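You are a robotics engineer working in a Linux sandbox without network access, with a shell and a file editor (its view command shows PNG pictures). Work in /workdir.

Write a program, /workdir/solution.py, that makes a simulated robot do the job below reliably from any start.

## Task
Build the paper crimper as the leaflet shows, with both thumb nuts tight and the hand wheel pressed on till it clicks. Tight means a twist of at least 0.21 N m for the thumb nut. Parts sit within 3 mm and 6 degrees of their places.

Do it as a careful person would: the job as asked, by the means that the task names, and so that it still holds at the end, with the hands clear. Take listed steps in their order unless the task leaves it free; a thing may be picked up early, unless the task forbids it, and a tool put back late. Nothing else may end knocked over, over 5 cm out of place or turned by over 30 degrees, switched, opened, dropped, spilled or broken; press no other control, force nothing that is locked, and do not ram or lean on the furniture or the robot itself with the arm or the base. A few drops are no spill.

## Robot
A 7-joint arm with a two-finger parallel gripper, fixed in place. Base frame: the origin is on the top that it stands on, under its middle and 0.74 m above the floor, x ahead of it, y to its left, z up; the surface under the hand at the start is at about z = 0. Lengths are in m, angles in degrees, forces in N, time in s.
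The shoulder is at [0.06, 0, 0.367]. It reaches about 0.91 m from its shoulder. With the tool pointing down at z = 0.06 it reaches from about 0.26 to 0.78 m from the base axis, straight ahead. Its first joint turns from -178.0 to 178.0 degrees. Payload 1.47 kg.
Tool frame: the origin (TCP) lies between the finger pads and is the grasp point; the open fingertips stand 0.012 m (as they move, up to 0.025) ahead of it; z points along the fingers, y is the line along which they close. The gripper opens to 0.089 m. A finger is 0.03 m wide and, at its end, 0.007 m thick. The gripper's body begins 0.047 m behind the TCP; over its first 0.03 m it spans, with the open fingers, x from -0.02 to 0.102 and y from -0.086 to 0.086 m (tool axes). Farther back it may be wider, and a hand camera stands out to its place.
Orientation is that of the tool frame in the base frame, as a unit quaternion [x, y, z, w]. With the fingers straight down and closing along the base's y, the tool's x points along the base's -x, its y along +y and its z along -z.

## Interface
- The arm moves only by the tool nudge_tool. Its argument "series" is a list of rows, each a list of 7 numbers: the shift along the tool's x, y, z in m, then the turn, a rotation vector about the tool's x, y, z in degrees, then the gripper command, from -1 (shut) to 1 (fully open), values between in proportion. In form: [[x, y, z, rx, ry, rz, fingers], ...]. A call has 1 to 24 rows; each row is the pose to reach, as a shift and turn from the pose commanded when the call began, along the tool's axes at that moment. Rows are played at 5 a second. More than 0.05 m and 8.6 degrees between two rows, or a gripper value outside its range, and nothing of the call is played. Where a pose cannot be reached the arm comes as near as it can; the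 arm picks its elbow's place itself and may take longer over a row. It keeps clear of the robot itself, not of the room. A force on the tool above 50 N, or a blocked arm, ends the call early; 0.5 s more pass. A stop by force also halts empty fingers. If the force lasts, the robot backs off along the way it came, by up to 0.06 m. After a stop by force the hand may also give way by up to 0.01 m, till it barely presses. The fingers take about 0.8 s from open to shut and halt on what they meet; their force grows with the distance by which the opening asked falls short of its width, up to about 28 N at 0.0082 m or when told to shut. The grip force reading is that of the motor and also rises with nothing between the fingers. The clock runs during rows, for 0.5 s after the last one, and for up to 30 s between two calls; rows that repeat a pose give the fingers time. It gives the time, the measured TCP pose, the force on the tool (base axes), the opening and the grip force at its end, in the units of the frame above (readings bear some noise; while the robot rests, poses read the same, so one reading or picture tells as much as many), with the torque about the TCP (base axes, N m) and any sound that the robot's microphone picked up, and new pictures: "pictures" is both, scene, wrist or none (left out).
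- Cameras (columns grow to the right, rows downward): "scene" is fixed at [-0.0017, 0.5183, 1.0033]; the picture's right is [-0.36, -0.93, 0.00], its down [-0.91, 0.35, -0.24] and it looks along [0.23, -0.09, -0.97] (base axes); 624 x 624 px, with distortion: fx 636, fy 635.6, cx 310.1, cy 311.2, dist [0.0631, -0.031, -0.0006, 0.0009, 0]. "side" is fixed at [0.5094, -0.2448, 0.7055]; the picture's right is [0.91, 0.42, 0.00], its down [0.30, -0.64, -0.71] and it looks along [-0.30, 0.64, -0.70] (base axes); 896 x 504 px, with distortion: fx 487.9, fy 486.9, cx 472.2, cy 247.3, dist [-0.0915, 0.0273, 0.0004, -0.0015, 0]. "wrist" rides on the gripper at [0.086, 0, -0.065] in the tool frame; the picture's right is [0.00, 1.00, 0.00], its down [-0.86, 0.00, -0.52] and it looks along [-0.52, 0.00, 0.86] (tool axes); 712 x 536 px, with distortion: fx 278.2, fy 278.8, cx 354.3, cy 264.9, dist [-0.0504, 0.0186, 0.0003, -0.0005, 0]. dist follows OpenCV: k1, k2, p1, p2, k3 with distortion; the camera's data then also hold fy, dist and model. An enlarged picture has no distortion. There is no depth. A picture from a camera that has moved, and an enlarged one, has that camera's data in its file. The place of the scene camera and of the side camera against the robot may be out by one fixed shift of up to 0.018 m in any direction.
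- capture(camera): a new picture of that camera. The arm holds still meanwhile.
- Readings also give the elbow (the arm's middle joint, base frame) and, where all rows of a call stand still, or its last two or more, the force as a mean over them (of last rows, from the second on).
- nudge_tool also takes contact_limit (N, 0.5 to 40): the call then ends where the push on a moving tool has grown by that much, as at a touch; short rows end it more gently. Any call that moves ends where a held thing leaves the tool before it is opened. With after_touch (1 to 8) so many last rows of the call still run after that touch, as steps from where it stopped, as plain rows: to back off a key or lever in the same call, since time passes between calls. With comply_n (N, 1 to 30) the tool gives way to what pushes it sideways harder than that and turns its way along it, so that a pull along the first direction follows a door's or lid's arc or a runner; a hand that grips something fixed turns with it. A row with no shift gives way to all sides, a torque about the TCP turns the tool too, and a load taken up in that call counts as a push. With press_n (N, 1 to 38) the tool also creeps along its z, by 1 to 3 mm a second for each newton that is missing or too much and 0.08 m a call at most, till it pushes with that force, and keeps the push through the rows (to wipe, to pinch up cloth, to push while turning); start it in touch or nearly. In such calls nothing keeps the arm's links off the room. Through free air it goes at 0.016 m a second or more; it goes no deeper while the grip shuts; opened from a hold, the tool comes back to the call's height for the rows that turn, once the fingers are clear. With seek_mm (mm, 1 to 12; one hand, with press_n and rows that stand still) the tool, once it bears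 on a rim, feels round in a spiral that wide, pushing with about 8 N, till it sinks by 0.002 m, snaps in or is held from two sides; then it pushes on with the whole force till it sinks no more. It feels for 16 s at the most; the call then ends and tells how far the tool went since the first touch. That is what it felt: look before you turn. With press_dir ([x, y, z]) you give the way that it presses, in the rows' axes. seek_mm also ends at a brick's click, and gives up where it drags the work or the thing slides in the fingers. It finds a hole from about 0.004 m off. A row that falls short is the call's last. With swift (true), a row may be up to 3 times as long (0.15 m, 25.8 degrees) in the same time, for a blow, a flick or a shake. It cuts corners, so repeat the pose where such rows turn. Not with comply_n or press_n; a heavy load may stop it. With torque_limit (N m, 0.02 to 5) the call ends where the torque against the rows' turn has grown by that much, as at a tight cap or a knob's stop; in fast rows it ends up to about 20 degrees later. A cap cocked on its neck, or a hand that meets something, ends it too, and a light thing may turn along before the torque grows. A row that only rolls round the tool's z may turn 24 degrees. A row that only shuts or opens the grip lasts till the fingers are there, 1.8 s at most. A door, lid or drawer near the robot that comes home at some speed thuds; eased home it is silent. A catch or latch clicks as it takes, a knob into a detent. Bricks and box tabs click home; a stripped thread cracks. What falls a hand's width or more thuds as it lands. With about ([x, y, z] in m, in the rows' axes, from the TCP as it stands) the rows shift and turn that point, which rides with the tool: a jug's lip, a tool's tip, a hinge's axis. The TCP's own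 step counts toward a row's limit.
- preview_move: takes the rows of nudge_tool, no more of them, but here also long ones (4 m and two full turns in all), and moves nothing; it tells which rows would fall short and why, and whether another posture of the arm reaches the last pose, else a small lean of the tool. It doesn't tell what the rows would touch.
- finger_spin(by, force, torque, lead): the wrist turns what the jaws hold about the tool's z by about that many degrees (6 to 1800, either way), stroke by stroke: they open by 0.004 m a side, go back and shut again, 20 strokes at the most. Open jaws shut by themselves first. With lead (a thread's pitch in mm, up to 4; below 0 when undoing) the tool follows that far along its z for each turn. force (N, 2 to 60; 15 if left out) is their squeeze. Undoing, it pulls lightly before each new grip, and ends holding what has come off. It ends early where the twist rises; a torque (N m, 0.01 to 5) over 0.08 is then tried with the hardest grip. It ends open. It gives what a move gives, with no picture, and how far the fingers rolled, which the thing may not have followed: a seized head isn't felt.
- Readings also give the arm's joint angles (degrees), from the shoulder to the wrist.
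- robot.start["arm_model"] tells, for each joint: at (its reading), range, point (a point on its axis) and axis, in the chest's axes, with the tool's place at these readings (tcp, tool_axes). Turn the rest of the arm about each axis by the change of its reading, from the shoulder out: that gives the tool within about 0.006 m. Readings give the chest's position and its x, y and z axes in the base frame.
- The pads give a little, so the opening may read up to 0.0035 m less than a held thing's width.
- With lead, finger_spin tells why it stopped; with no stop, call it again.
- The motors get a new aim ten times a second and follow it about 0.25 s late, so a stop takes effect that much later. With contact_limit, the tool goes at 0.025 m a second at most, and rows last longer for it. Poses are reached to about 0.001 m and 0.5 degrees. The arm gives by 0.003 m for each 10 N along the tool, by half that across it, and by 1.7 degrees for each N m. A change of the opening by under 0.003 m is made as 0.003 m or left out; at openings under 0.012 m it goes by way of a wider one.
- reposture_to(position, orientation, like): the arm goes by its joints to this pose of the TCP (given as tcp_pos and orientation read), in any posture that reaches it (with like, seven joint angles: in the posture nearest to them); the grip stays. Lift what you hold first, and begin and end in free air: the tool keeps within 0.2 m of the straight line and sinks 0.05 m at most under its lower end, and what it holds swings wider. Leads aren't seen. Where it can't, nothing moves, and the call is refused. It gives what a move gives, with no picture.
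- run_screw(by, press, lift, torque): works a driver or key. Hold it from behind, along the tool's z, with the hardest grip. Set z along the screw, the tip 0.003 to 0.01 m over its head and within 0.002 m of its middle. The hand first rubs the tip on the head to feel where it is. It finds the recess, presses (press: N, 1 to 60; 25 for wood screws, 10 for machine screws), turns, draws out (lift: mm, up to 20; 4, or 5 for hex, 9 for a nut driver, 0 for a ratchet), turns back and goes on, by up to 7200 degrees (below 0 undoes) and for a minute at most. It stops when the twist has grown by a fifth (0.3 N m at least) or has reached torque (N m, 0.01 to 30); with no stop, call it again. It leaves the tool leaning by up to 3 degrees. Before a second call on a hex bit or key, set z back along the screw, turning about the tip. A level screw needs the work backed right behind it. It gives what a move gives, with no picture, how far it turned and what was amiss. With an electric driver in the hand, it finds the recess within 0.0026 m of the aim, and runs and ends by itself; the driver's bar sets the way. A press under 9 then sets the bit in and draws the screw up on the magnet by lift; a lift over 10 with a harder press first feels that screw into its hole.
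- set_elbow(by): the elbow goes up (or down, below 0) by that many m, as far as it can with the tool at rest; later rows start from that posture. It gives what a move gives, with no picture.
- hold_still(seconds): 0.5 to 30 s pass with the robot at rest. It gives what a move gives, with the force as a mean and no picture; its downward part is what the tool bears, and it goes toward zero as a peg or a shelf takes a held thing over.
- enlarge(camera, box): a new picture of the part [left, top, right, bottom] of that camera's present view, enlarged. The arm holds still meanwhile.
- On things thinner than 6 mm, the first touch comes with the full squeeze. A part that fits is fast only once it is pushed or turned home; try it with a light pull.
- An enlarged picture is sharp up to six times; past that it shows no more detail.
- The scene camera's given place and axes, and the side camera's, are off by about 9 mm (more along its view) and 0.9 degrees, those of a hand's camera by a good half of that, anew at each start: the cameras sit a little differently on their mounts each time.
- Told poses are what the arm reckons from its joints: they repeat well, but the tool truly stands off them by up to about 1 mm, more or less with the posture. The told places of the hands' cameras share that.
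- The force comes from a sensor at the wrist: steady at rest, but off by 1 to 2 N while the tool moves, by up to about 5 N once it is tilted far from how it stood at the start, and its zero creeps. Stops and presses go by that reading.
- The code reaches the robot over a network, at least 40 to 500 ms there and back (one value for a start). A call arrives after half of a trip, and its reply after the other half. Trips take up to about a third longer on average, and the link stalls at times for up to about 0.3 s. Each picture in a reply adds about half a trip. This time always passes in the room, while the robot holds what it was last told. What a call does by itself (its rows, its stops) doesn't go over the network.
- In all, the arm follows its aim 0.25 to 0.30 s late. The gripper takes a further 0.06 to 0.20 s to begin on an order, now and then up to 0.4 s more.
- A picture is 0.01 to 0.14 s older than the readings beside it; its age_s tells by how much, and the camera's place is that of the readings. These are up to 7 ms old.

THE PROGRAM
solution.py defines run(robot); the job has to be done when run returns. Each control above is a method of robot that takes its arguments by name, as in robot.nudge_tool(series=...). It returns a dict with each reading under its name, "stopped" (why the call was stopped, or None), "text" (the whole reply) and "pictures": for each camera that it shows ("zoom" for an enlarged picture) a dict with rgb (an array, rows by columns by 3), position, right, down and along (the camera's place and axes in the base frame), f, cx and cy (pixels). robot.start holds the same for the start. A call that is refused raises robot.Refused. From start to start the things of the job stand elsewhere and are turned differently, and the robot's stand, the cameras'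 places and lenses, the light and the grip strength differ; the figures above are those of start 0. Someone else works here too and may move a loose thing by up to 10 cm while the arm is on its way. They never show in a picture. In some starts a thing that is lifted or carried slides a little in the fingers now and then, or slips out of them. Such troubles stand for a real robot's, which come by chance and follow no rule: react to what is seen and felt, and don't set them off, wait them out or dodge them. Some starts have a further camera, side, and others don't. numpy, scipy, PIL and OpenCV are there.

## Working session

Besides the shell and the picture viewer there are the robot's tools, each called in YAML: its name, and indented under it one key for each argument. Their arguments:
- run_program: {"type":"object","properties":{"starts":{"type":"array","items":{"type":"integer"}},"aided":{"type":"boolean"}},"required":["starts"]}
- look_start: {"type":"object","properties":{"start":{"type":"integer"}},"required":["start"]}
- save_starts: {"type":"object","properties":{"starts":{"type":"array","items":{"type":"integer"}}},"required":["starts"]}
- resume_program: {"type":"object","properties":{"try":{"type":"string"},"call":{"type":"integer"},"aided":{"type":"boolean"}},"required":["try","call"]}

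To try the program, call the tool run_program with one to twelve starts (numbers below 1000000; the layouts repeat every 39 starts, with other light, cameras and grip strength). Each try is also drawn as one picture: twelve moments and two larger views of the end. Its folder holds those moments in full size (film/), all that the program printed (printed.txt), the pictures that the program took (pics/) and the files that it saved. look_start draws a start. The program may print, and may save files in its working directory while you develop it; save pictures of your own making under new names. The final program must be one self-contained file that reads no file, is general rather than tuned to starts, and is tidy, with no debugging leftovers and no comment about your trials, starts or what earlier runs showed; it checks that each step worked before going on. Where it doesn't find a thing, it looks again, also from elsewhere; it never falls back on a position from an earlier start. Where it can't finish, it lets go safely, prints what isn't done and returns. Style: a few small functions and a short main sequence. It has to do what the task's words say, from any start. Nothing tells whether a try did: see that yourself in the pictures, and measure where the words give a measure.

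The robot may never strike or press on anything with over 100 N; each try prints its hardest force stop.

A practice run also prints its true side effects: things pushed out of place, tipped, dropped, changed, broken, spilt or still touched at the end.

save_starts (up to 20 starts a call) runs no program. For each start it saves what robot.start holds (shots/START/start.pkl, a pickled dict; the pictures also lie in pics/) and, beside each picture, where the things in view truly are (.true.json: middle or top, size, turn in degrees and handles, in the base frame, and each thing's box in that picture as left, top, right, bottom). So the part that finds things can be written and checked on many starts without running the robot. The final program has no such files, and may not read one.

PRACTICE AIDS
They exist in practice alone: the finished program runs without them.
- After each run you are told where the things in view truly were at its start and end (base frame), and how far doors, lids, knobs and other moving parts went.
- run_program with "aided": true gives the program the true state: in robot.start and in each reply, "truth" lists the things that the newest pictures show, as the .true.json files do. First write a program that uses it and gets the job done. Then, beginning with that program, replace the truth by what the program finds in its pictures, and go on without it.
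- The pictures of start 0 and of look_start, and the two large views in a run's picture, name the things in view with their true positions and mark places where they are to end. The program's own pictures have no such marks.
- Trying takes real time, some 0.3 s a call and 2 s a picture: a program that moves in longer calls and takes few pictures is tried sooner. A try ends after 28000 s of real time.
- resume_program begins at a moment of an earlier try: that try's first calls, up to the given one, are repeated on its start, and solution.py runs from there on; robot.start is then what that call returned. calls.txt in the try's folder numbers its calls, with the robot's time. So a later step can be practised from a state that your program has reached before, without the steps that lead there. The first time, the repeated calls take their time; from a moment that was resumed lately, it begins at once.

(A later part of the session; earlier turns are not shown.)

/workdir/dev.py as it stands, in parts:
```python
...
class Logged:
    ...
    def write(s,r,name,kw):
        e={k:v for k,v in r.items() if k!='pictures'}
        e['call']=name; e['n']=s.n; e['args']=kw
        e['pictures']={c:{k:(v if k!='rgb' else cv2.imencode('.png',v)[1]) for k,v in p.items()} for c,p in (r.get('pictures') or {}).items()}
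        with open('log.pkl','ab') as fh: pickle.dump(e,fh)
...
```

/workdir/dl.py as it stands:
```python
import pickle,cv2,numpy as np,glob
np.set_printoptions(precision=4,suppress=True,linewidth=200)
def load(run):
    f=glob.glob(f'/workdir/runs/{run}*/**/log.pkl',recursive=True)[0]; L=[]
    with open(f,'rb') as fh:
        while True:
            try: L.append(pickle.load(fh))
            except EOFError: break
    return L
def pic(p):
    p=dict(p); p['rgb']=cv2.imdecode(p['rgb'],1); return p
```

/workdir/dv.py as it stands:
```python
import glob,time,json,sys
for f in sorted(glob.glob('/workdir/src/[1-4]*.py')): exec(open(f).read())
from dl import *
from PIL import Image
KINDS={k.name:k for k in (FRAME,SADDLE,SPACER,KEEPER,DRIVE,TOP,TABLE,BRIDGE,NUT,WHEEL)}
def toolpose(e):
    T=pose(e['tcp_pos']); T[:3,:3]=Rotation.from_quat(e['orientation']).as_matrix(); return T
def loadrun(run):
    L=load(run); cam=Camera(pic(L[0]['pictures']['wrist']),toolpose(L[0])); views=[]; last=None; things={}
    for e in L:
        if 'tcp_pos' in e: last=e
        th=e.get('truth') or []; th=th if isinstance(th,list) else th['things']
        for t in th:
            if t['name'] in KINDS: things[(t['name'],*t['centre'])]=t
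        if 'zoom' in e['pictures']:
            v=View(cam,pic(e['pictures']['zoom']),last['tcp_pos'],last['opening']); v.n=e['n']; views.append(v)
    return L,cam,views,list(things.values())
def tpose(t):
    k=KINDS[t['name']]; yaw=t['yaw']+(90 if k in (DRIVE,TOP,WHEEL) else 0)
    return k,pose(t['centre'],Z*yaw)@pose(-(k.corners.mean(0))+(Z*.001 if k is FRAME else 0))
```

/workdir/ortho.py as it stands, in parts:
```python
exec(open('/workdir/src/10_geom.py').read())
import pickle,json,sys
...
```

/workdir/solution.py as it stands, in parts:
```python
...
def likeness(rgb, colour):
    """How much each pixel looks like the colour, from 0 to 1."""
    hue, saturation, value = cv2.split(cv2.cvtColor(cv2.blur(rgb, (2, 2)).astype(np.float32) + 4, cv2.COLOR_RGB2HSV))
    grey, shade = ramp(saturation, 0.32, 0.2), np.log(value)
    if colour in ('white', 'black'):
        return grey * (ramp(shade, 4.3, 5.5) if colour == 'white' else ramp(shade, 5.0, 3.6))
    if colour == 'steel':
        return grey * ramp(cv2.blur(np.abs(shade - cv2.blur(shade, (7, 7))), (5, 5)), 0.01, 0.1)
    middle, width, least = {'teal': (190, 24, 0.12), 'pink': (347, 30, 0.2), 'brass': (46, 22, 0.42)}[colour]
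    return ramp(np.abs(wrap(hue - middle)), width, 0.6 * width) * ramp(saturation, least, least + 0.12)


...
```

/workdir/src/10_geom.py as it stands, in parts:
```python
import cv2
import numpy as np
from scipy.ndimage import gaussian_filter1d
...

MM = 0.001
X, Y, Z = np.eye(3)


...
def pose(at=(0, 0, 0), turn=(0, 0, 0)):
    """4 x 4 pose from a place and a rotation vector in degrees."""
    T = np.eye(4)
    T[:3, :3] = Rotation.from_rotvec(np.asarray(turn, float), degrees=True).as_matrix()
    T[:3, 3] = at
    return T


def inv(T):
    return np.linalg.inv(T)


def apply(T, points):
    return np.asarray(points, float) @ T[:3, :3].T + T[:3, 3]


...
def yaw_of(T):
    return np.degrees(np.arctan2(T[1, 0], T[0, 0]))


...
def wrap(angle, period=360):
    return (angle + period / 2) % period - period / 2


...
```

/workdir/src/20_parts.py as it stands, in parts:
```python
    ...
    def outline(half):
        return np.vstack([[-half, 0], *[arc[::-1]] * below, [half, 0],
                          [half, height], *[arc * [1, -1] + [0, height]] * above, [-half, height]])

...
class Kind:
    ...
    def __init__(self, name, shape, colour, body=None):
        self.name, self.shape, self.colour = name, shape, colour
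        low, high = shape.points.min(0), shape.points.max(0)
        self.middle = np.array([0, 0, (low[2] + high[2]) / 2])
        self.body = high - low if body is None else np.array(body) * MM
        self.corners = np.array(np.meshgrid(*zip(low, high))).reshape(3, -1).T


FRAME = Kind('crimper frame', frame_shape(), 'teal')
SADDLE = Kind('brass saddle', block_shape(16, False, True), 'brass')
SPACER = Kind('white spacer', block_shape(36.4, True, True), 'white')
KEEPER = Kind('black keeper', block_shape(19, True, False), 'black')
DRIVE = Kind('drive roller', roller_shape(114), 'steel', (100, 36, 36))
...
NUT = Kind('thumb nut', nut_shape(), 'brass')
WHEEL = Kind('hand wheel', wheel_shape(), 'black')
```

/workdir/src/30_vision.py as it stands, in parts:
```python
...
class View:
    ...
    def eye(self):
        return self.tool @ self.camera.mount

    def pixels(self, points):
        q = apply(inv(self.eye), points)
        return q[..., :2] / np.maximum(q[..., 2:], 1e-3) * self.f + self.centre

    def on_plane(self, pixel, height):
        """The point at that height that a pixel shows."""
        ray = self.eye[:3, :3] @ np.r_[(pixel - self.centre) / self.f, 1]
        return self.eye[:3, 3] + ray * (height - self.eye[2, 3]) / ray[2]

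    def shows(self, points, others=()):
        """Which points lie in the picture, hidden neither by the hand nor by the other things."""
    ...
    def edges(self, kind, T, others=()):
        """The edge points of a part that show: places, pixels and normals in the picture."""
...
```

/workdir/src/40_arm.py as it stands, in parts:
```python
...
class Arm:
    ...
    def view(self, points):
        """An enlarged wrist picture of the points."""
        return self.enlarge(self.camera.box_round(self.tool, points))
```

View /tmp/m.png

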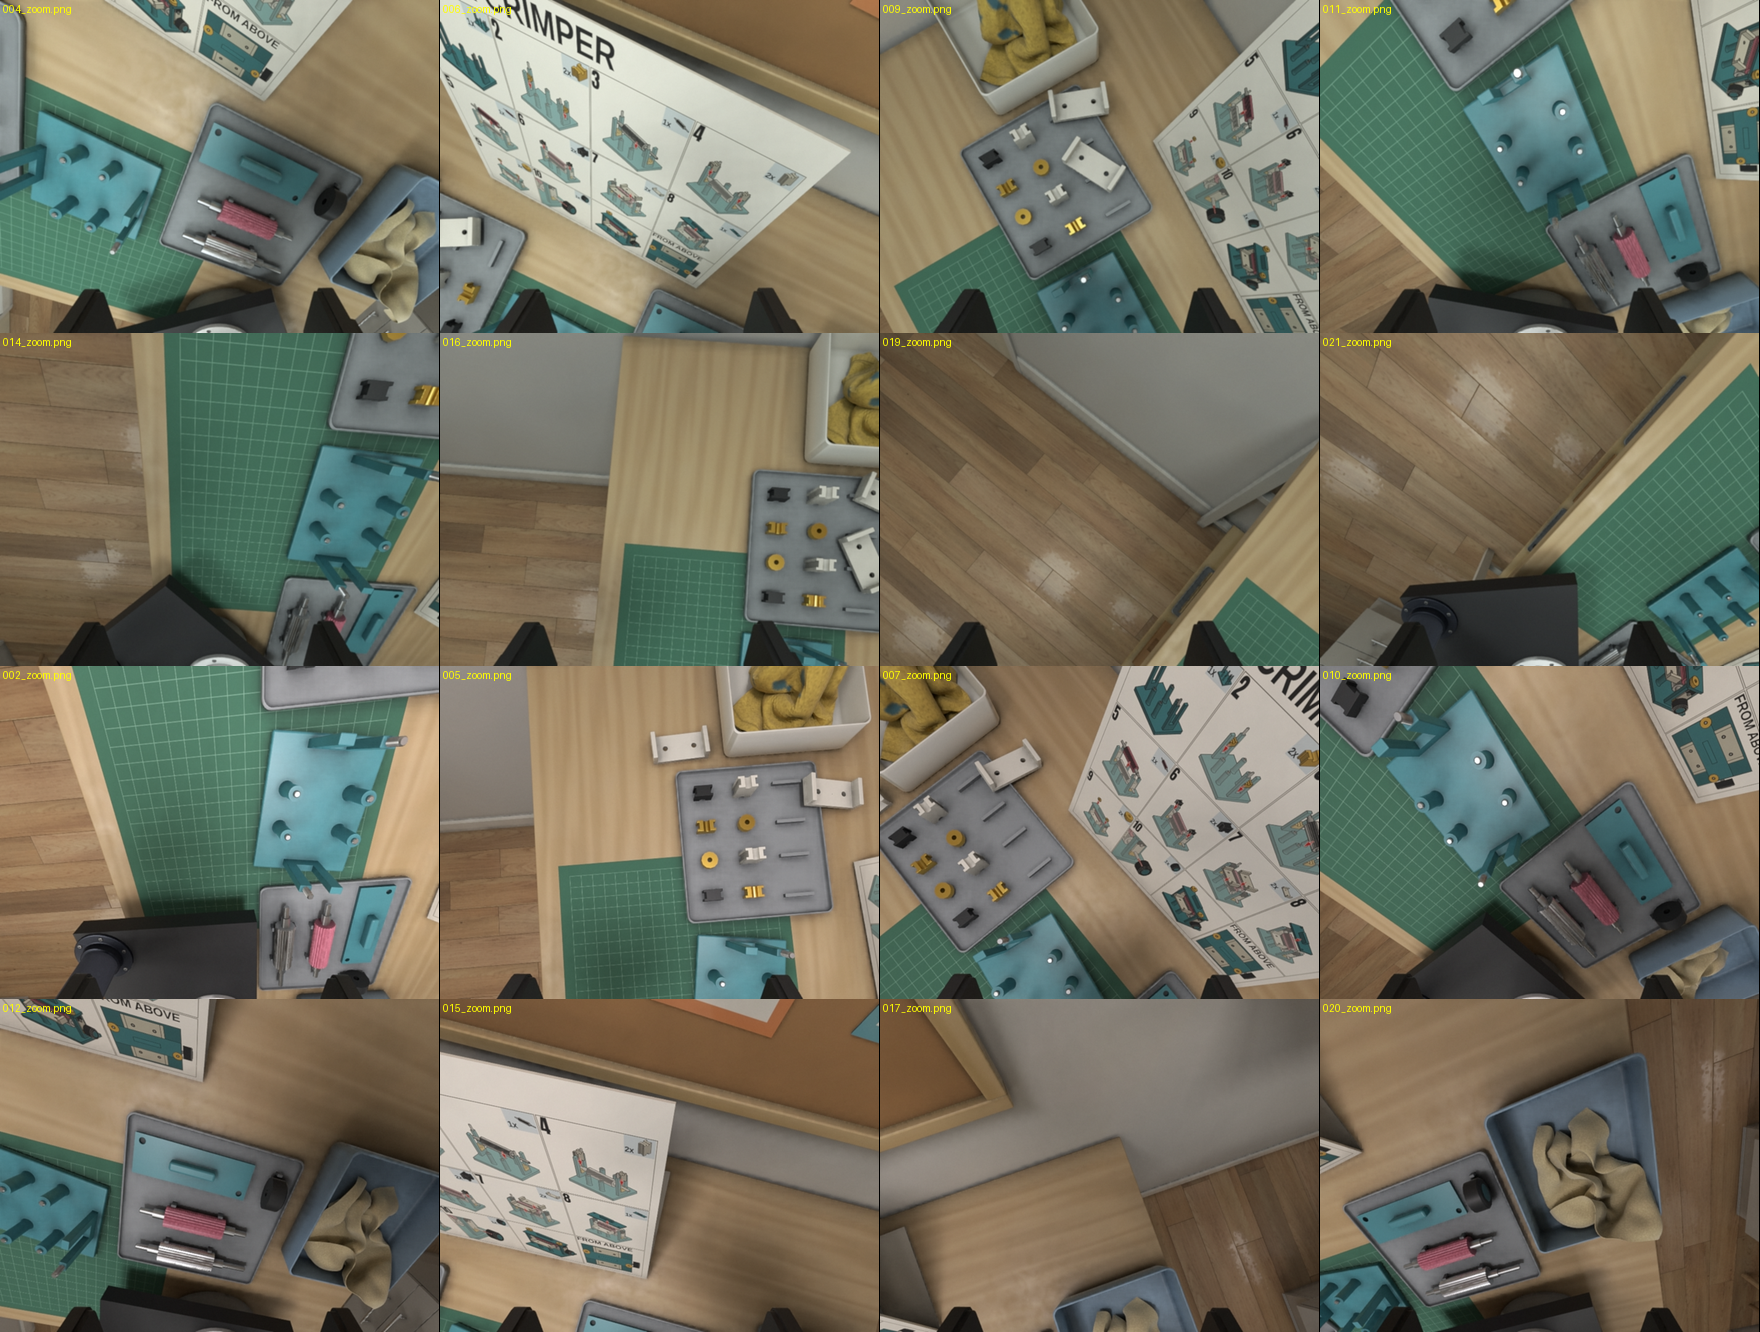

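```bash
cd /workdir && cat > src/35_search.py <<'E'


def ramp(x, zero, one):
    return np.clip((x - zero) / (one - zero), 0, 1)


def likeness(rgb, colour):
    """How much each pixel looks like the colour, from 0 to 1."""
    hue, saturation, value = cv2.split(cv2.cvtColor(cv2.blur(rgb, (2, 2)).astype(np.float32) + 4, cv2.COLOR_RGB2HSV))
    grey, shade = ramp(saturation, 0.32, 0.2), np.log(value)
    if colour in ('white', 'black'):
        return grey * (ramp(shade, 4.3, 5.5) if colour == 'white' else ramp(shade, 5.0, 3.6))
    if colour == 'steel':
        return grey * ramp(cv2.blur(np.abs(shade - cv2.blur(shade, (7, 7))), (5, 5)), 0.01, 0.1)
    middle, width, least = {'teal': (190, 24, 0.12), 'pink': (347, 30, 0.2), 'brass': (46, 22, 0.42)}[colour]
    return ramp(np.abs(wrap(hue - middle)), width, 0.6 * width) * ramp(saturation, least, least + 0.12)


def patches(view, kind, rest, count):
    """The places on the bench where a patch of a part's colour and size stands out most on all sides."""
    cell, floor, margin = 2 * MM, 4 * MM, 10 * MM
    size = np.abs(rest[:3, :3]) @ kind.body
    height = floor + min(size[2] / 2, 18 * MM)
    grid = view.on_plane(view.size / 2, height) + np.dstack([*np.mgrid[-200:201, -200:201] * cell, np.zeros((401, 401))])
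    plan = cv2.remap(likeness(view.rgb, kind.colour), view.pixels(grid).astype(np.float32), None, cv2.INTER_LINEAR,
                     borderValue=np.nan)
    known, plan = np.isfinite(plan).astype(np.float32), np.nan_to_num(plan)
    radius = int((np.linalg.norm(size[:2]) / 2 + margin) / cell)
    around = np.dstack([*np.mgrid[-radius:radius + 1, -radius:radius + 1] * cell, np.zeros((2 * radius + 1,) * 2)])
    yaws, scores = np.arange(0, 180, 15), []

    def mean(image, mask):
        return cv2.filter2D(image, -1, np.float32(mask / mask.sum()))

    for yaw in yaws:
        q = apply(pose(turn=-Z * yaw), around)
        beyond = (np.abs(q) - size / 2).max(2)
        band = (beyond > 2 * cell) & (beyond < margin)
        sides = [mean(plan, band & (q[..., axis] * sign > 0)) for axis in (0, 1) for sign in (1, -1)]
        scores.append((mean(plan, beyond < 0) - np.max(sides, 0)) * ramp(mean(known, band), 0.8, 1))
    best, poses = np.max(scores, 0), []
    while len(poses) < count and best.max() > 0.03:
        i, j = np.unravel_index(best.argmax(), best.shape)
        at = np.r_[grid[i, j, :2], floor + size[2] / 2]
        poses.append((best[i, j], pose(at, Z * yaws[np.argmax([s[i, j] for s in scores])]) @ rest @ pose(-kind.middle)))
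        best[np.linalg.norm(grid - grid[i, j], axis=2) < 0.5 * size[:2].min() + margin] = 0
    return poses


def grain(view):
    """The direction of the edge through each pixel, as a complex number of twice its angle."""
    smooth = cv2.GaussianBlur(view.image, (0, 0), 0.8)
    slope = np.sum((np.gradient(smooth, axis=1) + 1j * np.gradient(smooth, axis=0)) ** 2, 2)
    return slope / (np.abs(slope) + 3 ** 2)


def slide(view, field, kind, T, reach=12):
    """Shift a part over the bench to where its edges run most like those in the view. Gives score and pose."""
    _, uv, normals = view.edges(kind, T)
    if len(uv) < 20:
        return 0, T
    pick = np.random.default_rng(0).permutation(len(uv))[:250]
    shifts = np.mgrid[-reach:reach + 1, -reach:reach + 1].reshape(2, -1).T
    at = (np.rint(uv[pick]).astype(int) + shifts[:, None]).clip(0, view.size - 1)
    scores = np.real(field[at[..., 1], at[..., 0]] * (normals[pick] @ [1, -1j]) ** 2).mean(1)
    middle = apply(T, kind.middle)
    return scores.max(), pose(view.on_plane(view.pixels(middle) + shifts[scores.argmax()], middle[2]) - middle) @ T
E
cat > t_det.py <<'E'
exec(open('dv.py').read())
out={}; tb=ts_=0; n=m=0; rec=[]
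for s in map(int,sys.argv[1:]):
    L,cam,views,things=loadrun(f'014_start{s}')
    for v in views:
        fld=grain(v)
        for k in KINDS.values():
            ts=[tpose(t)[1] for t in things if t['name']==k.name]
            vis=[T for T in ts if v.shows(apply(T,k.corners*1.2)).all()]
            if not vis and v.n%3: continue
            t0=time.time(); B=patches(v,k,np.eye(4),8); n+=1; tb+=time.time()-t0
            R=[]
            for c,b in B:
                t0=time.time()
                yaws=[0] if k is NUT else np.arange(0,180,15) if k in (SADDLE,SPACER,KEEPER) else np.arange(0,360,15) if k is WHEEL else [a+f for a in (-10,-5,0,5,10) for f in ([0,180] if k is DRIVE else [0,90] if k is FRAME else [0])]
                sc,T=max((slide(v,fld,k,b@pose(turn=Z*y)) for y in yaws),key=lambda r:r[0]); ts_+=time.time()-t0; m+=len(yaws)
                d=[np.linalg.norm((apply(T,k.middle)-apply(t,k.middle))[:2]) for t in ts]+[1]; i=int(np.argmin(d))
                R.append((c,sc,d[i],abs(wrap(yaw_of(T)-yaw_of(ts[i]),360 if k in (DRIVE,WHEEL) else 180)) if d[i]<1 else 0,i,T))
            rec.append((s,v.n,k.name,[i for i,T in enumerate(ts) if any(T is w for w in vis)],R))
print(tb/n,ts_/m)
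pickle.dump(rec,open(f'/tmp/rec{sys.argv[1]}.pkl','wb'))
E
cat > t_det2.py <<'E'
import pickle,glob,numpy as np
rec=sum([pickle.load(open(f,'rb')) for f in glob.glob('/tmp/rec*.pkl')],[])
for name in dict.fromkeys(r[2] for r in rec):
    pos=[];neg=[];miss=[]
    for s,n,k,vis,R in rec:
        if k!=name: continue
        for i in vis:
            c=[r for r in R if r[4]==i and r[2]<.02]
            if c: b=max(c,key=lambda r:r[1]); pos.append((*b[:4],R.index(b) if 0 else [r is b for r in R].index(True)))
            else: miss.append((s,n))
        neg+=[r[:2] for r in R if r[2]>.03]
    p=np.array(pos); g=np.array(neg+[(0,0)])
    print(f'{name:15s} n={len(p)} miss={miss} rank',np.bincount(p[:,4].astype(int)),'\n    col',np.percentile(p[:,0],[0,10,50]).round(2),'edge',np.percentile(p[:,1],[0,10,50]).round(2),'yaw',np.percentile(p[:,3],[50,90,100]).round(0),'| neg',len(g),'col',np.percentile(g[:,0],[50,90,100]).round(2),'edge',np.percentile(g[:,1],[50,90,99,100]).round(2))
E
export OMP_NUM_THREADS=1 OPENBLAS_NUM_THREADS=1; (time python3 t_det.py 47 70 41 44) 2>&1 | tail -4 & python3 t_det.py 49 53 73 77; wait; python3 t_det2.py
```

```text
0.7709339541773642 0.008460782222271005

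real	3m52.252s
user	3m49.436s
sys	0m0.250s
crimper frame   n=2 miss=[] rank [2] 
    col [0.8  0.8  0.81] edge [0.52 0.53 0.53] yaw [0. 1. 1.] | neg 115 col [0.09 0.22 0.41] edge [0.14 0.2  0.22 0.25]
brass saddle    n=36 miss=[] rank [17  4  7  7  0  0  1] 
    col [0.19 0.62 0.85] edge [0.44 0.49 0.57] yaw [0. 0. 0.] | neg 205 col [0.27 0.83 0.94] edge [0.26 0.35 0.48 0.53]
white spacer    n=23 miss=[(47, 7), (41, 6), (41, 6), (44, 2), (44, 4), (49, 6), (53, 2), (53, 4), (53, 4), (53, 6), (53, 6)] rank [2 2 1 4 3 5 4 2] 
    col [0.23 0.27 0.3 ] edge [0.35 0.43 0.57] yaw [0. 0. 0.] | neg 218 col [0.31 0.43 0.58] edge [0.27 0.38 0.47 0.55]
black keeper    n=42 miss=[(44, 16), (53, 16)] rank [21 14  3  2  1  1] 
    col [0.31 0.35 0.54] edge [0.44 0.53 0.64] yaw [0. 0. 0.] | neg 277 col [0.32 0.45 0.64] edge [0.28 0.44 0.62 0.79]
drive roller    n=4 miss=[(47, 9), (70, 9), (41, 10), (44, 10), (49, 8), (49, 10), (53, 10), (53, 16), (73, 8), (73, 10), (77, 8), (77, 10)] rank [0 0 0 0 0 2 2] 
    col [0.29 0.3  0.31] edge [0.18 0.19 0.24] yaw [ 90. 146. 146.] | neg 235 col [0.35 0.44 0.57] edge [0.21 0.3  0.42 0.47]
top roller      n=18 miss=[] rank [17  1] 
    col [0.54 0.84 0.92] edge [0.42 0.48 0.6 ] yaw [0. 1. 4.] | neg 150 col [0.15 0.23 0.5 ] edge [0.11 0.26 0.3  0.37]
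feed table      n=25 miss=[] rank [14  9  0  0  2] 
    col [0.3  0.34 0.42] edge [0.4  0.5  0.67] yaw [1. 5. 6.] | neg 180 col [0.25 0.35 0.45] edge [0.18 0.29 0.4  0.42]
crimper bridge  n=22 miss=[] rank [22] 
    col [0.61 0.71 0.98] edge [0.67 0.69 0.74] yaw [0. 1. 1.] | neg 220 col [0.29 0.42 0.55] edge [0.25 0.4  0.48 0.5 ]
thumb nut       n=34 miss=[(44, 4), (53, 4)] rank [15 13  5  1] 
    col [0.5  0.75 0.85] edge [0.85 0.88 0.9 ] yaw [ 0. 45. 45.] | neg 199 col [0.23 0.68 0.94] edge [0.25 0.49 0.55 0.59]
hand wheel      n=19 miss=[(47, 3), (53, 8), (73, 8)] rank [2 4 5 4 2 0 2] 
    col [0.23 0.28 0.36] edge [0.59 0.68 0.74] yaw [  1. 180. 180.] | neg 265 col [0.31 0.45 0.59] edge [0.3  0.61 0.95 0.99]
```

```bash
cd /workdir && cat > /tmp/new.py <<'E'
from scipy.signal import fftconvolve
def grain(rgb):
    """The direction of the edge through each pixel, as a complex number of twice its angle."""
    shade = np.sqrt(rgb.astype(np.float32) + 4) * 16
    slope = np.sum((np.gradient(shade, axis=1) + 1j * np.gradient(shade, axis=0)) ** 2, 2)
    return slope / (np.abs(slope) + G0 ** 2)

def candidates(view, kind, rest, count):
    cell, half = 1.5 * MM, 270
    points, dirs, _ = kind.shape.outline(apply(inv(rest), 5 * Z))
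    points, dirs = apply(rest, points), dirs @ rest[:3, :3].T
    flat = np.abs(dirs[:, 2]) < 0.5
    points, dirs = points[flat], dirs[flat]
    size = np.abs(rest[:3, :3]) @ kind.body
    centre = view.on_plane(view.size / 2, np.median(points[:, 2]))
    def square(n): return np.dstack([*np.mgrid[-n:n + 1, -n:n + 1][::-1] * cell, np.zeros((2 * n + 1,) * 2)])
    grid = centre + square(half)
    uv = view.pixels(grid).astype(np.float32)
    plan = cv2.remap(view.rgb, uv, None, cv2.INTER_LINEAR, borderMode=cv2.BORDER_REPLICATE)
    known = ((uv > 0) & (uv < view.size)).all(2)
    colour, field = likeness(plan, kind.colour) * known, grain(plan) * known
    radius = int((np.linalg.norm(points[:, :2], axis=1).max() + 10 * MM) / cell)
    yaws, E, C, D = np.arange(0, 180, 10 if radius < 40 else 5), [], [], []
    def corr(a, k): return cv2.filter2D(np.float32(a), -1, np.float32(k), borderType=cv2.BORDER_CONSTANT)
    for yaw in yaws:
        R = pose(turn=Z * yaw)
        at = np.rint(apply(R, points) / cell).astype(int) + radius
        kernel = np.zeros((2 * radius + 1,) * 2, complex)
        np.add.at(kernel, (at[:, 1], at[:, 0]), -(apply(R, dirs) @ [1, 1j, 0]) ** 2 / len(at))
        beyond = (np.abs(apply(inv(R), square(radius))) - size / 2).max(2)
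        ins, band = beyond < 0, (beyond > 4 * MM) & (beyond < 10 * MM)
        E.append(corr(field.real, kernel.real) + corr(field.imag, kernel.imag))
        C.append(corr(colour, ins / ins.sum())); D.append(corr(colour, band / band.sum()))
    E, C, D = map(np.array, (E, C, D)); res = {}
    for name, S in (('e', E), ('ec', E * np.sqrt(C.clip(0))), ('ed', E * np.sqrt((C - D).clip(0))), ('e+d', E + (C - D))):
        best, poses = S.max(0), []
        while len(poses) < count:
            i, j = np.unravel_index(best.argmax(), best.shape); k = S[:, i, j].argmax()
            poses.append((best[i, j], pose(grid[i, j] * [1, 1, 0], Z * yaws[k]) @ rest, E[k,i,j], C[k,i,j], D[k,i,j]))
            cv2.circle(best, (int(j), int(i)), int((0.5 * size[:2].min() + 10 * MM) / cell), -1, -1)
        res[name] = poses
    return res
E
cat > t_det.py <<'E'
exec(open('dv.py').read()); G0=4; exec(open('/tmp/new.py').read())
out={}; tb=0; n=0; rec=[]
for s in map(int,sys.argv[1:]):
    L,cam,views,things=loadrun(f'014_start{s}')
    for v in views:
        for k in KINDS.values():
            ts=[tpose(t)[1] for t in things if t['name']==k.name]
            vis=[i for i,T in enumerate(ts) if v.shows(apply(T,k.corners)).mean()>(.7 if k is FRAME else .99)]
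            if not vis: continue
            t0=time.time(); B=candidates(v,k,pose(Z*(.004 if k is not FRAME else 0)-Z*k.corners[:,2].min()*(k is not FRAME)),10); n+=1; tb+=time.time()-t0
            for m,P in B.items():
                for i in vis:
                    d=[np.linalg.norm((p[1]-ts[i])[:2,3]) for p in P]; j=int(np.argmin(d))
                    other=sum(min(np.linalg.norm((p[1]-t)[:2,3]) for t in ts)<.025 for p in P[:j])
                    rec.append((k.name,m,s,v.n,j-other if d[j]<.025 else 10,d[j]*1000,abs(wrap(yaw_of(P[j][1])-yaw_of(ts[i]),180)),P[j][0],*P[j][2:]))
print(tb/n)
pickle.dump(rec,open(f'/tmp/rec{sys.argv[1]}.pkl','wb'))
E
cat > t_det2.py <<'E'
import pickle,glob,numpy as np
rec=sum([pickle.load(open(f,'rb')) for f in glob.glob('/tmp/rec*.pkl')],[])
for name in dict.fromkeys(r[0] for r in rec):
  for m in dict.fromkeys(r[1] for r in rec):
    a=np.array([r[2:] for r in rec if r[:2]==(name,m)]); g=a[a[:,2]<10]
    if len(g): print(f'{name:14s} {m:4s}',np.bincount(a[:,2].astype(int),minlength=11),'d',np.percentile(g[:,3],[50,100]).round(),'yaw',np.percentile(g[:,4],[50,90,100]).round(),'sc',np.percentile(g[:,5],[0,50]).round(2))
E
export OMP_NUM_THREADS=1 OPENBLAS_NUM_THREADS=1; python3 t_det.py 47 70 41 44 2>&1 | tail -4 & python3 t_det.py 49 53 73 77; wait; python3 t_det2.py
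```

```text
2.201764509515855
2.2789628216039355
crimper frame  e    [5 3 9 1 0 0 0 0 0 0 2] d [13. 22.] yaw [2. 4. 4.] sc [0.24 0.28]
crimper frame  ec   [20  0  0  0  0  0  0  0  0  0  0] d [13. 22.] yaw [2. 4. 4.] sc [0.21 0.26]
crimper frame  ed   [20  0  0  0  0  0  0  0  0  0  0] d [10. 22.] yaw [2. 4. 4.] sc [0.2  0.24]
crimper frame  e+d  [20  0  0  0  0  0  0  0  0  0  0] d [ 9. 18.] yaw [2. 4. 4.] sc [0.94 1.07]
drive roller   e    [2 6 7 3 2 1 0 0 0 0 1] d [14. 24.] yaw [ 1. 10. 10.] sc [0.45 0.51]
drive roller   ec   [14  2  2  0  0  2  1  0  1  0  0] d [ 9. 20.] yaw [ 0.  6. 10.] sc [0.28 0.4 ]
drive roller   ed   [9 2 3 0 1 1 2 1 2 0 1] d [13. 24.] yaw [0. 1. 4.] sc [0.15 0.24]
drive roller   e+d  [11  1  3  1  1  1  1  1  0  0  2] d [15. 24.] yaw [1. 5. 5.] sc [0.62 0.8 ]
top roller     e    [1 7 1 1 4 0 1 0 1 1 1] d [ 7. 10.] yaw [0. 1. 1.] sc [0.48 0.55]
top roller     ec   [18  0  0  0  0  0  0  0  0  0  0] d [ 7. 11.] yaw [0. 1. 1.] sc [0.48 0.54]
top roller     ed   [18  0  0  0  0  0  0  0  0  0  0] d [ 6. 11.] yaw [0. 1. 1.] sc [0.44 0.53]
top roller     e+d  [18  0  0  0  0  0  0  0  0  0  0] d [ 4. 11.] yaw [0. 1. 1.] sc [1.34 1.47]
crimper bridge e    [22  0  0  0  0  0  0  0  0  0  0] d [ 4. 10.] yaw [0. 1. 1.] sc [0.56 0.74]
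crimper bridge ec   [22  0  0  0  0  0  0  0  0  0  0] d [ 4. 10.] yaw [0. 1. 1.] sc [0.56 0.73]
crimper bridge ed   [22  0  0  0  0  0  0  0  0  0  0] d [ 4. 10.] yaw [0. 1. 1.] sc [0.49 0.72]
crimper bridge e+d  [22  0  0  0  0  0  0  0  0  0  0] d [ 4. 10.] yaw [0. 1. 1.] sc [1.24 1.71]
hand wheel     e    [ 1  3  1  0  0  0  0  3  0  0 14] d [17. 20.] yaw [85. 90. 90.] sc [0.49 0.55]
hand wheel     ec   [2 5 3 1 1 1 2 0 1 0 6] d [ 8. 24.] yaw [82. 90. 90.] sc [0.28 0.38]
hand wheel     ed   [4 2 1 1 2 1 0 1 2 0 8] d [ 8. 20.] yaw [10. 90. 90.] sc [0.2  0.25]
hand wheel     e+d  [5 3 1 1 1 1 0 2 0 0 8] d [10. 19.] yaw [86. 90. 90.] sc [0.73 0.89]
brass saddle   e    [19  6 12  0  0  0  0  0  0  0  0] d [ 4. 10.] yaw [0. 5. 5.] sc [0.45 0.63]
brass saddle   ec   [36  1  0  0  0  0  0  0  0  0  0] d [ 4. 10.] yaw [0. 5. 5.] sc [0.3  0.55]
brass saddle   ed   [37  0  0  0  0  0  0  0  0  0  0] d [ 4. 10.] yaw [0. 5. 5.] sc [0.3  0.54]
brass saddle   e+d  [36  0  1  0  0  0  0  0  0  0  0] d [ 4. 10.] yaw [0. 5. 5.] sc [0.85 1.38]
feed table     e    [25  0  0  0  0  0  0  0  0  0  1] d [ 5. 17.] yaw [1. 3. 6.] sc [0.42 0.58]
feed table     ec   [25  0  0  0  0  0  0  0  0  0  1] d [ 5. 17.] yaw [1. 3. 6.] sc [0.31 0.51]
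feed table     ed   [24  0  0  0  0  0  0  0  0  0  2] d [ 5. 17.] yaw [1. 3. 6.] sc [0.28 0.42]
feed table     e+d  [26  0  0  0  0  0  0  0  0  0  0] d [ 7. 21.] yaw [1. 3. 6.] sc [0.73 1.08]
white spacer   e    [30  4  0  0  0  0  0  0  0  0  0] d [ 5. 11.] yaw [0. 5. 5.] sc [0.51 0.7 ]
white spacer   ec   [34  0  0  0  0  0  0  0  0  0  0] d [ 5. 11.] yaw [0. 5. 5.] sc [0.42 0.6 ]
white spacer   ed   [34  0  0  0  0  0  0  0  0  0  0] d [ 5. 11.] yaw [0. 5. 5.] sc [0.28 0.39]
white spacer   e+d  [34  0  0  0  0  0  0  0  0  0  0] d [ 5. 11.] yaw [0. 5. 5.] sc [0.8  1.01]
black keeper   e    [23  9  4  2  1  0  0  1  0  0  4] d [ 4. 11.] yaw [0. 5. 5.] sc [0.46 0.64]
black keeper   ec   [33  0  1  2  2  2  2  0  0  0  2] d [ 4. 10.] yaw [0. 5. 5.] sc [0.31 0.48]
black keeper   ed   [41  0  0  0  1  0  0  0  0  0  2] d [ 5. 10.] yaw [0. 5. 5.] sc [0.23 0.39]
black keeper   e+d  [40  1  0  0  0  0  1  0  0  0  2] d [ 5. 14.] yaw [0. 5. 5.] sc [0.79 1.04]
thumb nut      e    [36  0  0  0  0  0  0  0  0  0  0] d [ 5. 10.] yaw [ 0. 65. 65.] sc [0.86 0.92]
thumb nut      ec   [34  0  0  0  0  0  0  0  0  0  2] d [ 5. 10.] yaw [60. 75. 85.] sc [0.54 0.78]
thumb nut      ed   [34  0  0  0  0  0  0  0  0  0  2] d [ 5. 10.] yaw [60. 65. 85.] sc [0.54 0.78]
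thumb nut      e+d  [36  0  0  0  0  0  0  0  0  0  0] d [ 5. 10.] yaw [60. 65. 85.] sc [0.93 1.62]
```

```bash
cd /workdir && cat > src/35_search.py <<'E'


def ramp(x, zero, one):
    return np.clip((x - zero) / (one - zero), 0, 1)


def likeness(rgb, colour):
    """How much each pixel looks like the colour, from 0 to 1."""
    hue, saturation, value = cv2.split(cv2.cvtColor(cv2.blur(rgb, (2, 2)).astype(np.float32) + 4, cv2.COLOR_RGB2HSV))
    grey, shade = ramp(saturation, 0.32, 0.2), np.log(value)
    if colour in ('white', 'black'):
        return grey * (ramp(shade, 4.3, 5.5) if colour == 'white' else ramp(shade, 5.0, 3.6))
    if colour == 'steel':
        return grey * ramp(cv2.blur(np.abs(shade - cv2.blur(shade, (7, 7))), (5, 5)), 0.01, 0.1)
    middle, width, least = {'teal': (190, 24, 0.12), 'pink': (347, 30, 0.2), 'brass': (46, 22, 0.42)}[colour]
    return ramp(np.abs(wrap(hue - middle)), width, 0.6 * width) * ramp(saturation, least, least + 0.12)


def grain(rgb):
    """The direction of the edge through each pixel, as a complex number of twice its angle."""
    shade = np.sqrt(rgb.astype(np.float32) + 4) * 16
    slope = np.sum((np.gradient(shade, axis=1) + 1j * np.gradient(shade, axis=0)) ** 2, 2)
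    return -slope / (np.abs(slope) + 16)


def lattice(columns, rows):
    return np.dstack([*np.mgrid[-rows:rows + 1, -columns:columns + 1][::-1] * CELL, np.zeros((2 * rows + 1, 2 * columns + 1))])


@functools.cache
def stencils(kind, rest):
    """A part at rest as seen from above: the height of its edges and, for each yaw, their grain and its footprint."""
    T, size = kind.rests[rest], np.abs(kind.rests[rest][:3, :3]) @ kind.body
    points, dirs, _ = kind.shape.outline(apply(inv(T), 5 * Z))
    level = np.abs(dirs @ T[2, :3]) < 0.5
    points, dirs = apply(T, points[level]), dirs[level] @ T[:3, :3].T
    radius, found = int((np.linalg.norm(points[:, :2], axis=1).max() + 10 * MM) / CELL), {}
    for yaw in range(0, 180, 10 if radius < 40 else 5):
        turn, edges = pose(turn=Z * yaw), np.zeros((2 * radius + 1,) * 2, complex)
        at = np.rint(apply(turn, points) / CELL).astype(int) + radius
        np.add.at(edges, (at[:, 1], at[:, 0]), (apply(turn, dirs) @ [1, 1j, 0]) ** 2 / len(at))
        beyond = (np.abs(apply(inv(turn), lattice(radius, radius))) - size / 2).max(2)
        inside, around = beyond < 0, (beyond > 4 * MM) & (beyond < 10 * MM)
        found[yaw] = np.float32([edges.real, edges.imag, inside / inside.sum() - around / around.sum()])
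    return np.median(points[:, 2]), found


@functools.cache
def candidates(view, kind, rest):
    """Scores and poses of the places on the bench that look most like a part at rest, by edges and colour."""
    height, by_yaw = stencils(kind, rest)
    bench = pose(view.on_plane(view.size / 2, height), Z * yaw_of(view.eye))
    grid = apply(bench, lattice(230, 190))
    uv = view.pixels(grid).astype(np.float32)
    plan = cv2.remap(view.rgb, uv, None, cv2.INTER_LINEAR, borderMode=cv2.BORDER_REPLICATE)
    known, edges = ((uv > 0) & (uv < view.size)).all(2), grain(plan)
    layers = np.float32([edges.real * known, edges.imag * known, likeness(plan, kind.colour)])
    scores = np.array([sum(cv2.filter2D(layer, -1, kernel) for layer, kernel in zip(layers, kernels)) * known
                       for kernels in by_yaw.values()])
    best, found = scores.max(0), []
    for _ in range(8):
        i, j = np.unravel_index(best.argmax(), best.shape)
        yaw = yaw_of(bench) + list(by_yaw)[scores[:, i, j].argmax()]
        found.append((best[i, j], pose(grid[i, j] * [1, 1, 0], Z * yaw) @ kind.rests[rest]))
        cv2.circle(best, (int(j), int(i)), int((kind.body.min() / 2 + 15 * MM) / CELL), 0, -1)
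    return found
E
python3 - <<'E'
import re
p='/workdir/src/10_geom.py'; s=open(p).read()
s=s.replace("import cv2\n","import functools\n\nimport cv2\n",1).replace("MM = 0.001\n","MM = 0.001\nCELL = 1.5 * MM  # of the plan views in which parts are looked for\n"); open(p,'w').write(s)
p='/workdir/src/20_parts.py'; s=open(p).read()
s=s.replace("        self.corners = np.array(np.meshgrid(*zip(low, high))).reshape(3, -1).T\n","        self.corners = np.array(np.meshgrid(*zip(low, high))).reshape(3, -1).T\n        self.rests = [pose(Z * (4 * MM - low[2]) * (colour != 'teal' or high[2] < 0.1))]\n"); open(p,'w').write(s)
E
cat > t_det.py <<'E'
exec(open('dv.py').read())
tb=0; n=0; rec=[]
for s in map(int,sys.argv[1:]):
    L,cam,views,things=loadrun(f'014_start{s}')
    for v in views:
        v.rgb=v.rgb[:470]; v.size=np.array([v.size[0],470])
    for k in KINDS.values():
        ts=[tpose(t)[1] for t in things if t['name']==k.name]; allc=[]
        for v in views:
            t0=time.time(); B=candidates(v,k,0); n+=1; tb+=time.time()-t0
            for r,(sc,T) in enumerate(B):
                d=[np.linalg.norm((T-t)[:2,3]) for t in ts]; j=int(np.argmin(d))
                allc.append((sc,j if d[j]<.03 else -1,v.n,r,d[j]))
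        allc.sort(reverse=True); neg=[c for c in allc if c[1]<0]
        for j in range(len(ts)):
            c=[c for c in allc if c[1]==j] or [(0,0,0,9,0)]
            rec.append((k.name,s,c[0][0],neg[0][0],sum(x[0]>c[0][0] for x in neg),c[0][3],c[0][4]*1000))
print(tb/n)
pickle.dump(rec,open(f'/tmp/rec{sys.argv[1]}.pkl','wb'))
E
cat > t_det2.py <<'E'
import pickle,glob,numpy as np
rec=sum([pickle.load(open(f,'rb')) for f in glob.glob('/tmp/rec*.pkl')],[])
for name in dict.fromkeys(r[0] for r in rec):
    a=np.array([r[1:] for r in rec if r[0]==name])
    print(f'{name:14s} pos',np.percentile(a[:,1],[0,20,50]).round(2),'neg',np.percentile(a[:,2],[50,100]).round(2),'better negs',np.sort(a[:,3]).astype(int)[-8:],'rank in view',np.sort(a[:,4]).astype(int)[-6:],'d',a[:,5].max().round())
E
rm /tmp/rec*; export OMP_NUM_THREADS=1 OPENBLAS_NUM_THREADS=1; python3 t_det.py 47 70 41 44 40 48 2>&1 | tail -4 & python3 t_det.py 49 53 73 77 54 72; wait; python3 t_det2.py
```

```text
0.9022895236810048
0.9285691445072491
crimper frame  pos [1.03 1.06 1.09] neg [0.78 0.94] better negs [0 0 0 0 0 0 0 0] rank in view [0 0 0 0 0 0] d 18.0
brass saddle   pos [1.27 1.34 1.4 ] neg [0.99 1.07] better negs [0 0 0 0 0 0 0 0] rank in view [0 1 1 1 1 1] d 10.0
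white spacer   pos [0.93 0.96 1.  ] neg [0.73 0.78] better negs [0 0 0 0 0 0 0 0] rank in view [1 1 1 1 1 1] d 11.0
black keeper   pos [0.96 1.   1.03] neg [0.96 1.25] better negs [0 1 1 1 1 1 2 3] rank in view [0 0 0 0 1 1] d 22.0
drive roller   pos [0.79 0.85 0.92] neg [0.88 0.95] better negs [0 0 0 0 0 0 1 1] rank in view [0 0 0 0 0 1] d 29.0
top roller     pos [1.33 1.45 1.5 ] neg [1.03 1.21] better negs [0 0 0 0 0 0 0 0] rank in view [0 0 0 0 0 0] d 8.0
feed table     pos [0.85 1.07 1.14] neg [0.71 0.81] better negs [0 0 0 0 0 0 0 0] rank in view [1 1 1 1 1 1] d 13.0
crimper bridge pos [1.35 1.55 1.72] neg [1.13 1.25] better negs [0 0 0 0 0 0 0 0] rank in view [0 0 0 0 0 0] d 9.0
thumb nut      pos [1.55 1.6  1.64] neg [1.1  1.17] better negs [0 0 0 0 0 0 0 0] rank in view [1 1 1 1 1 1] d 11.0
hand wheel     pos [0.86 0.92 0.95] neg [1.01 1.1 ] better negs [1 1 1 2 2 4 4 5] rank in view [0 0 0 0 0 1] d 29.0
```

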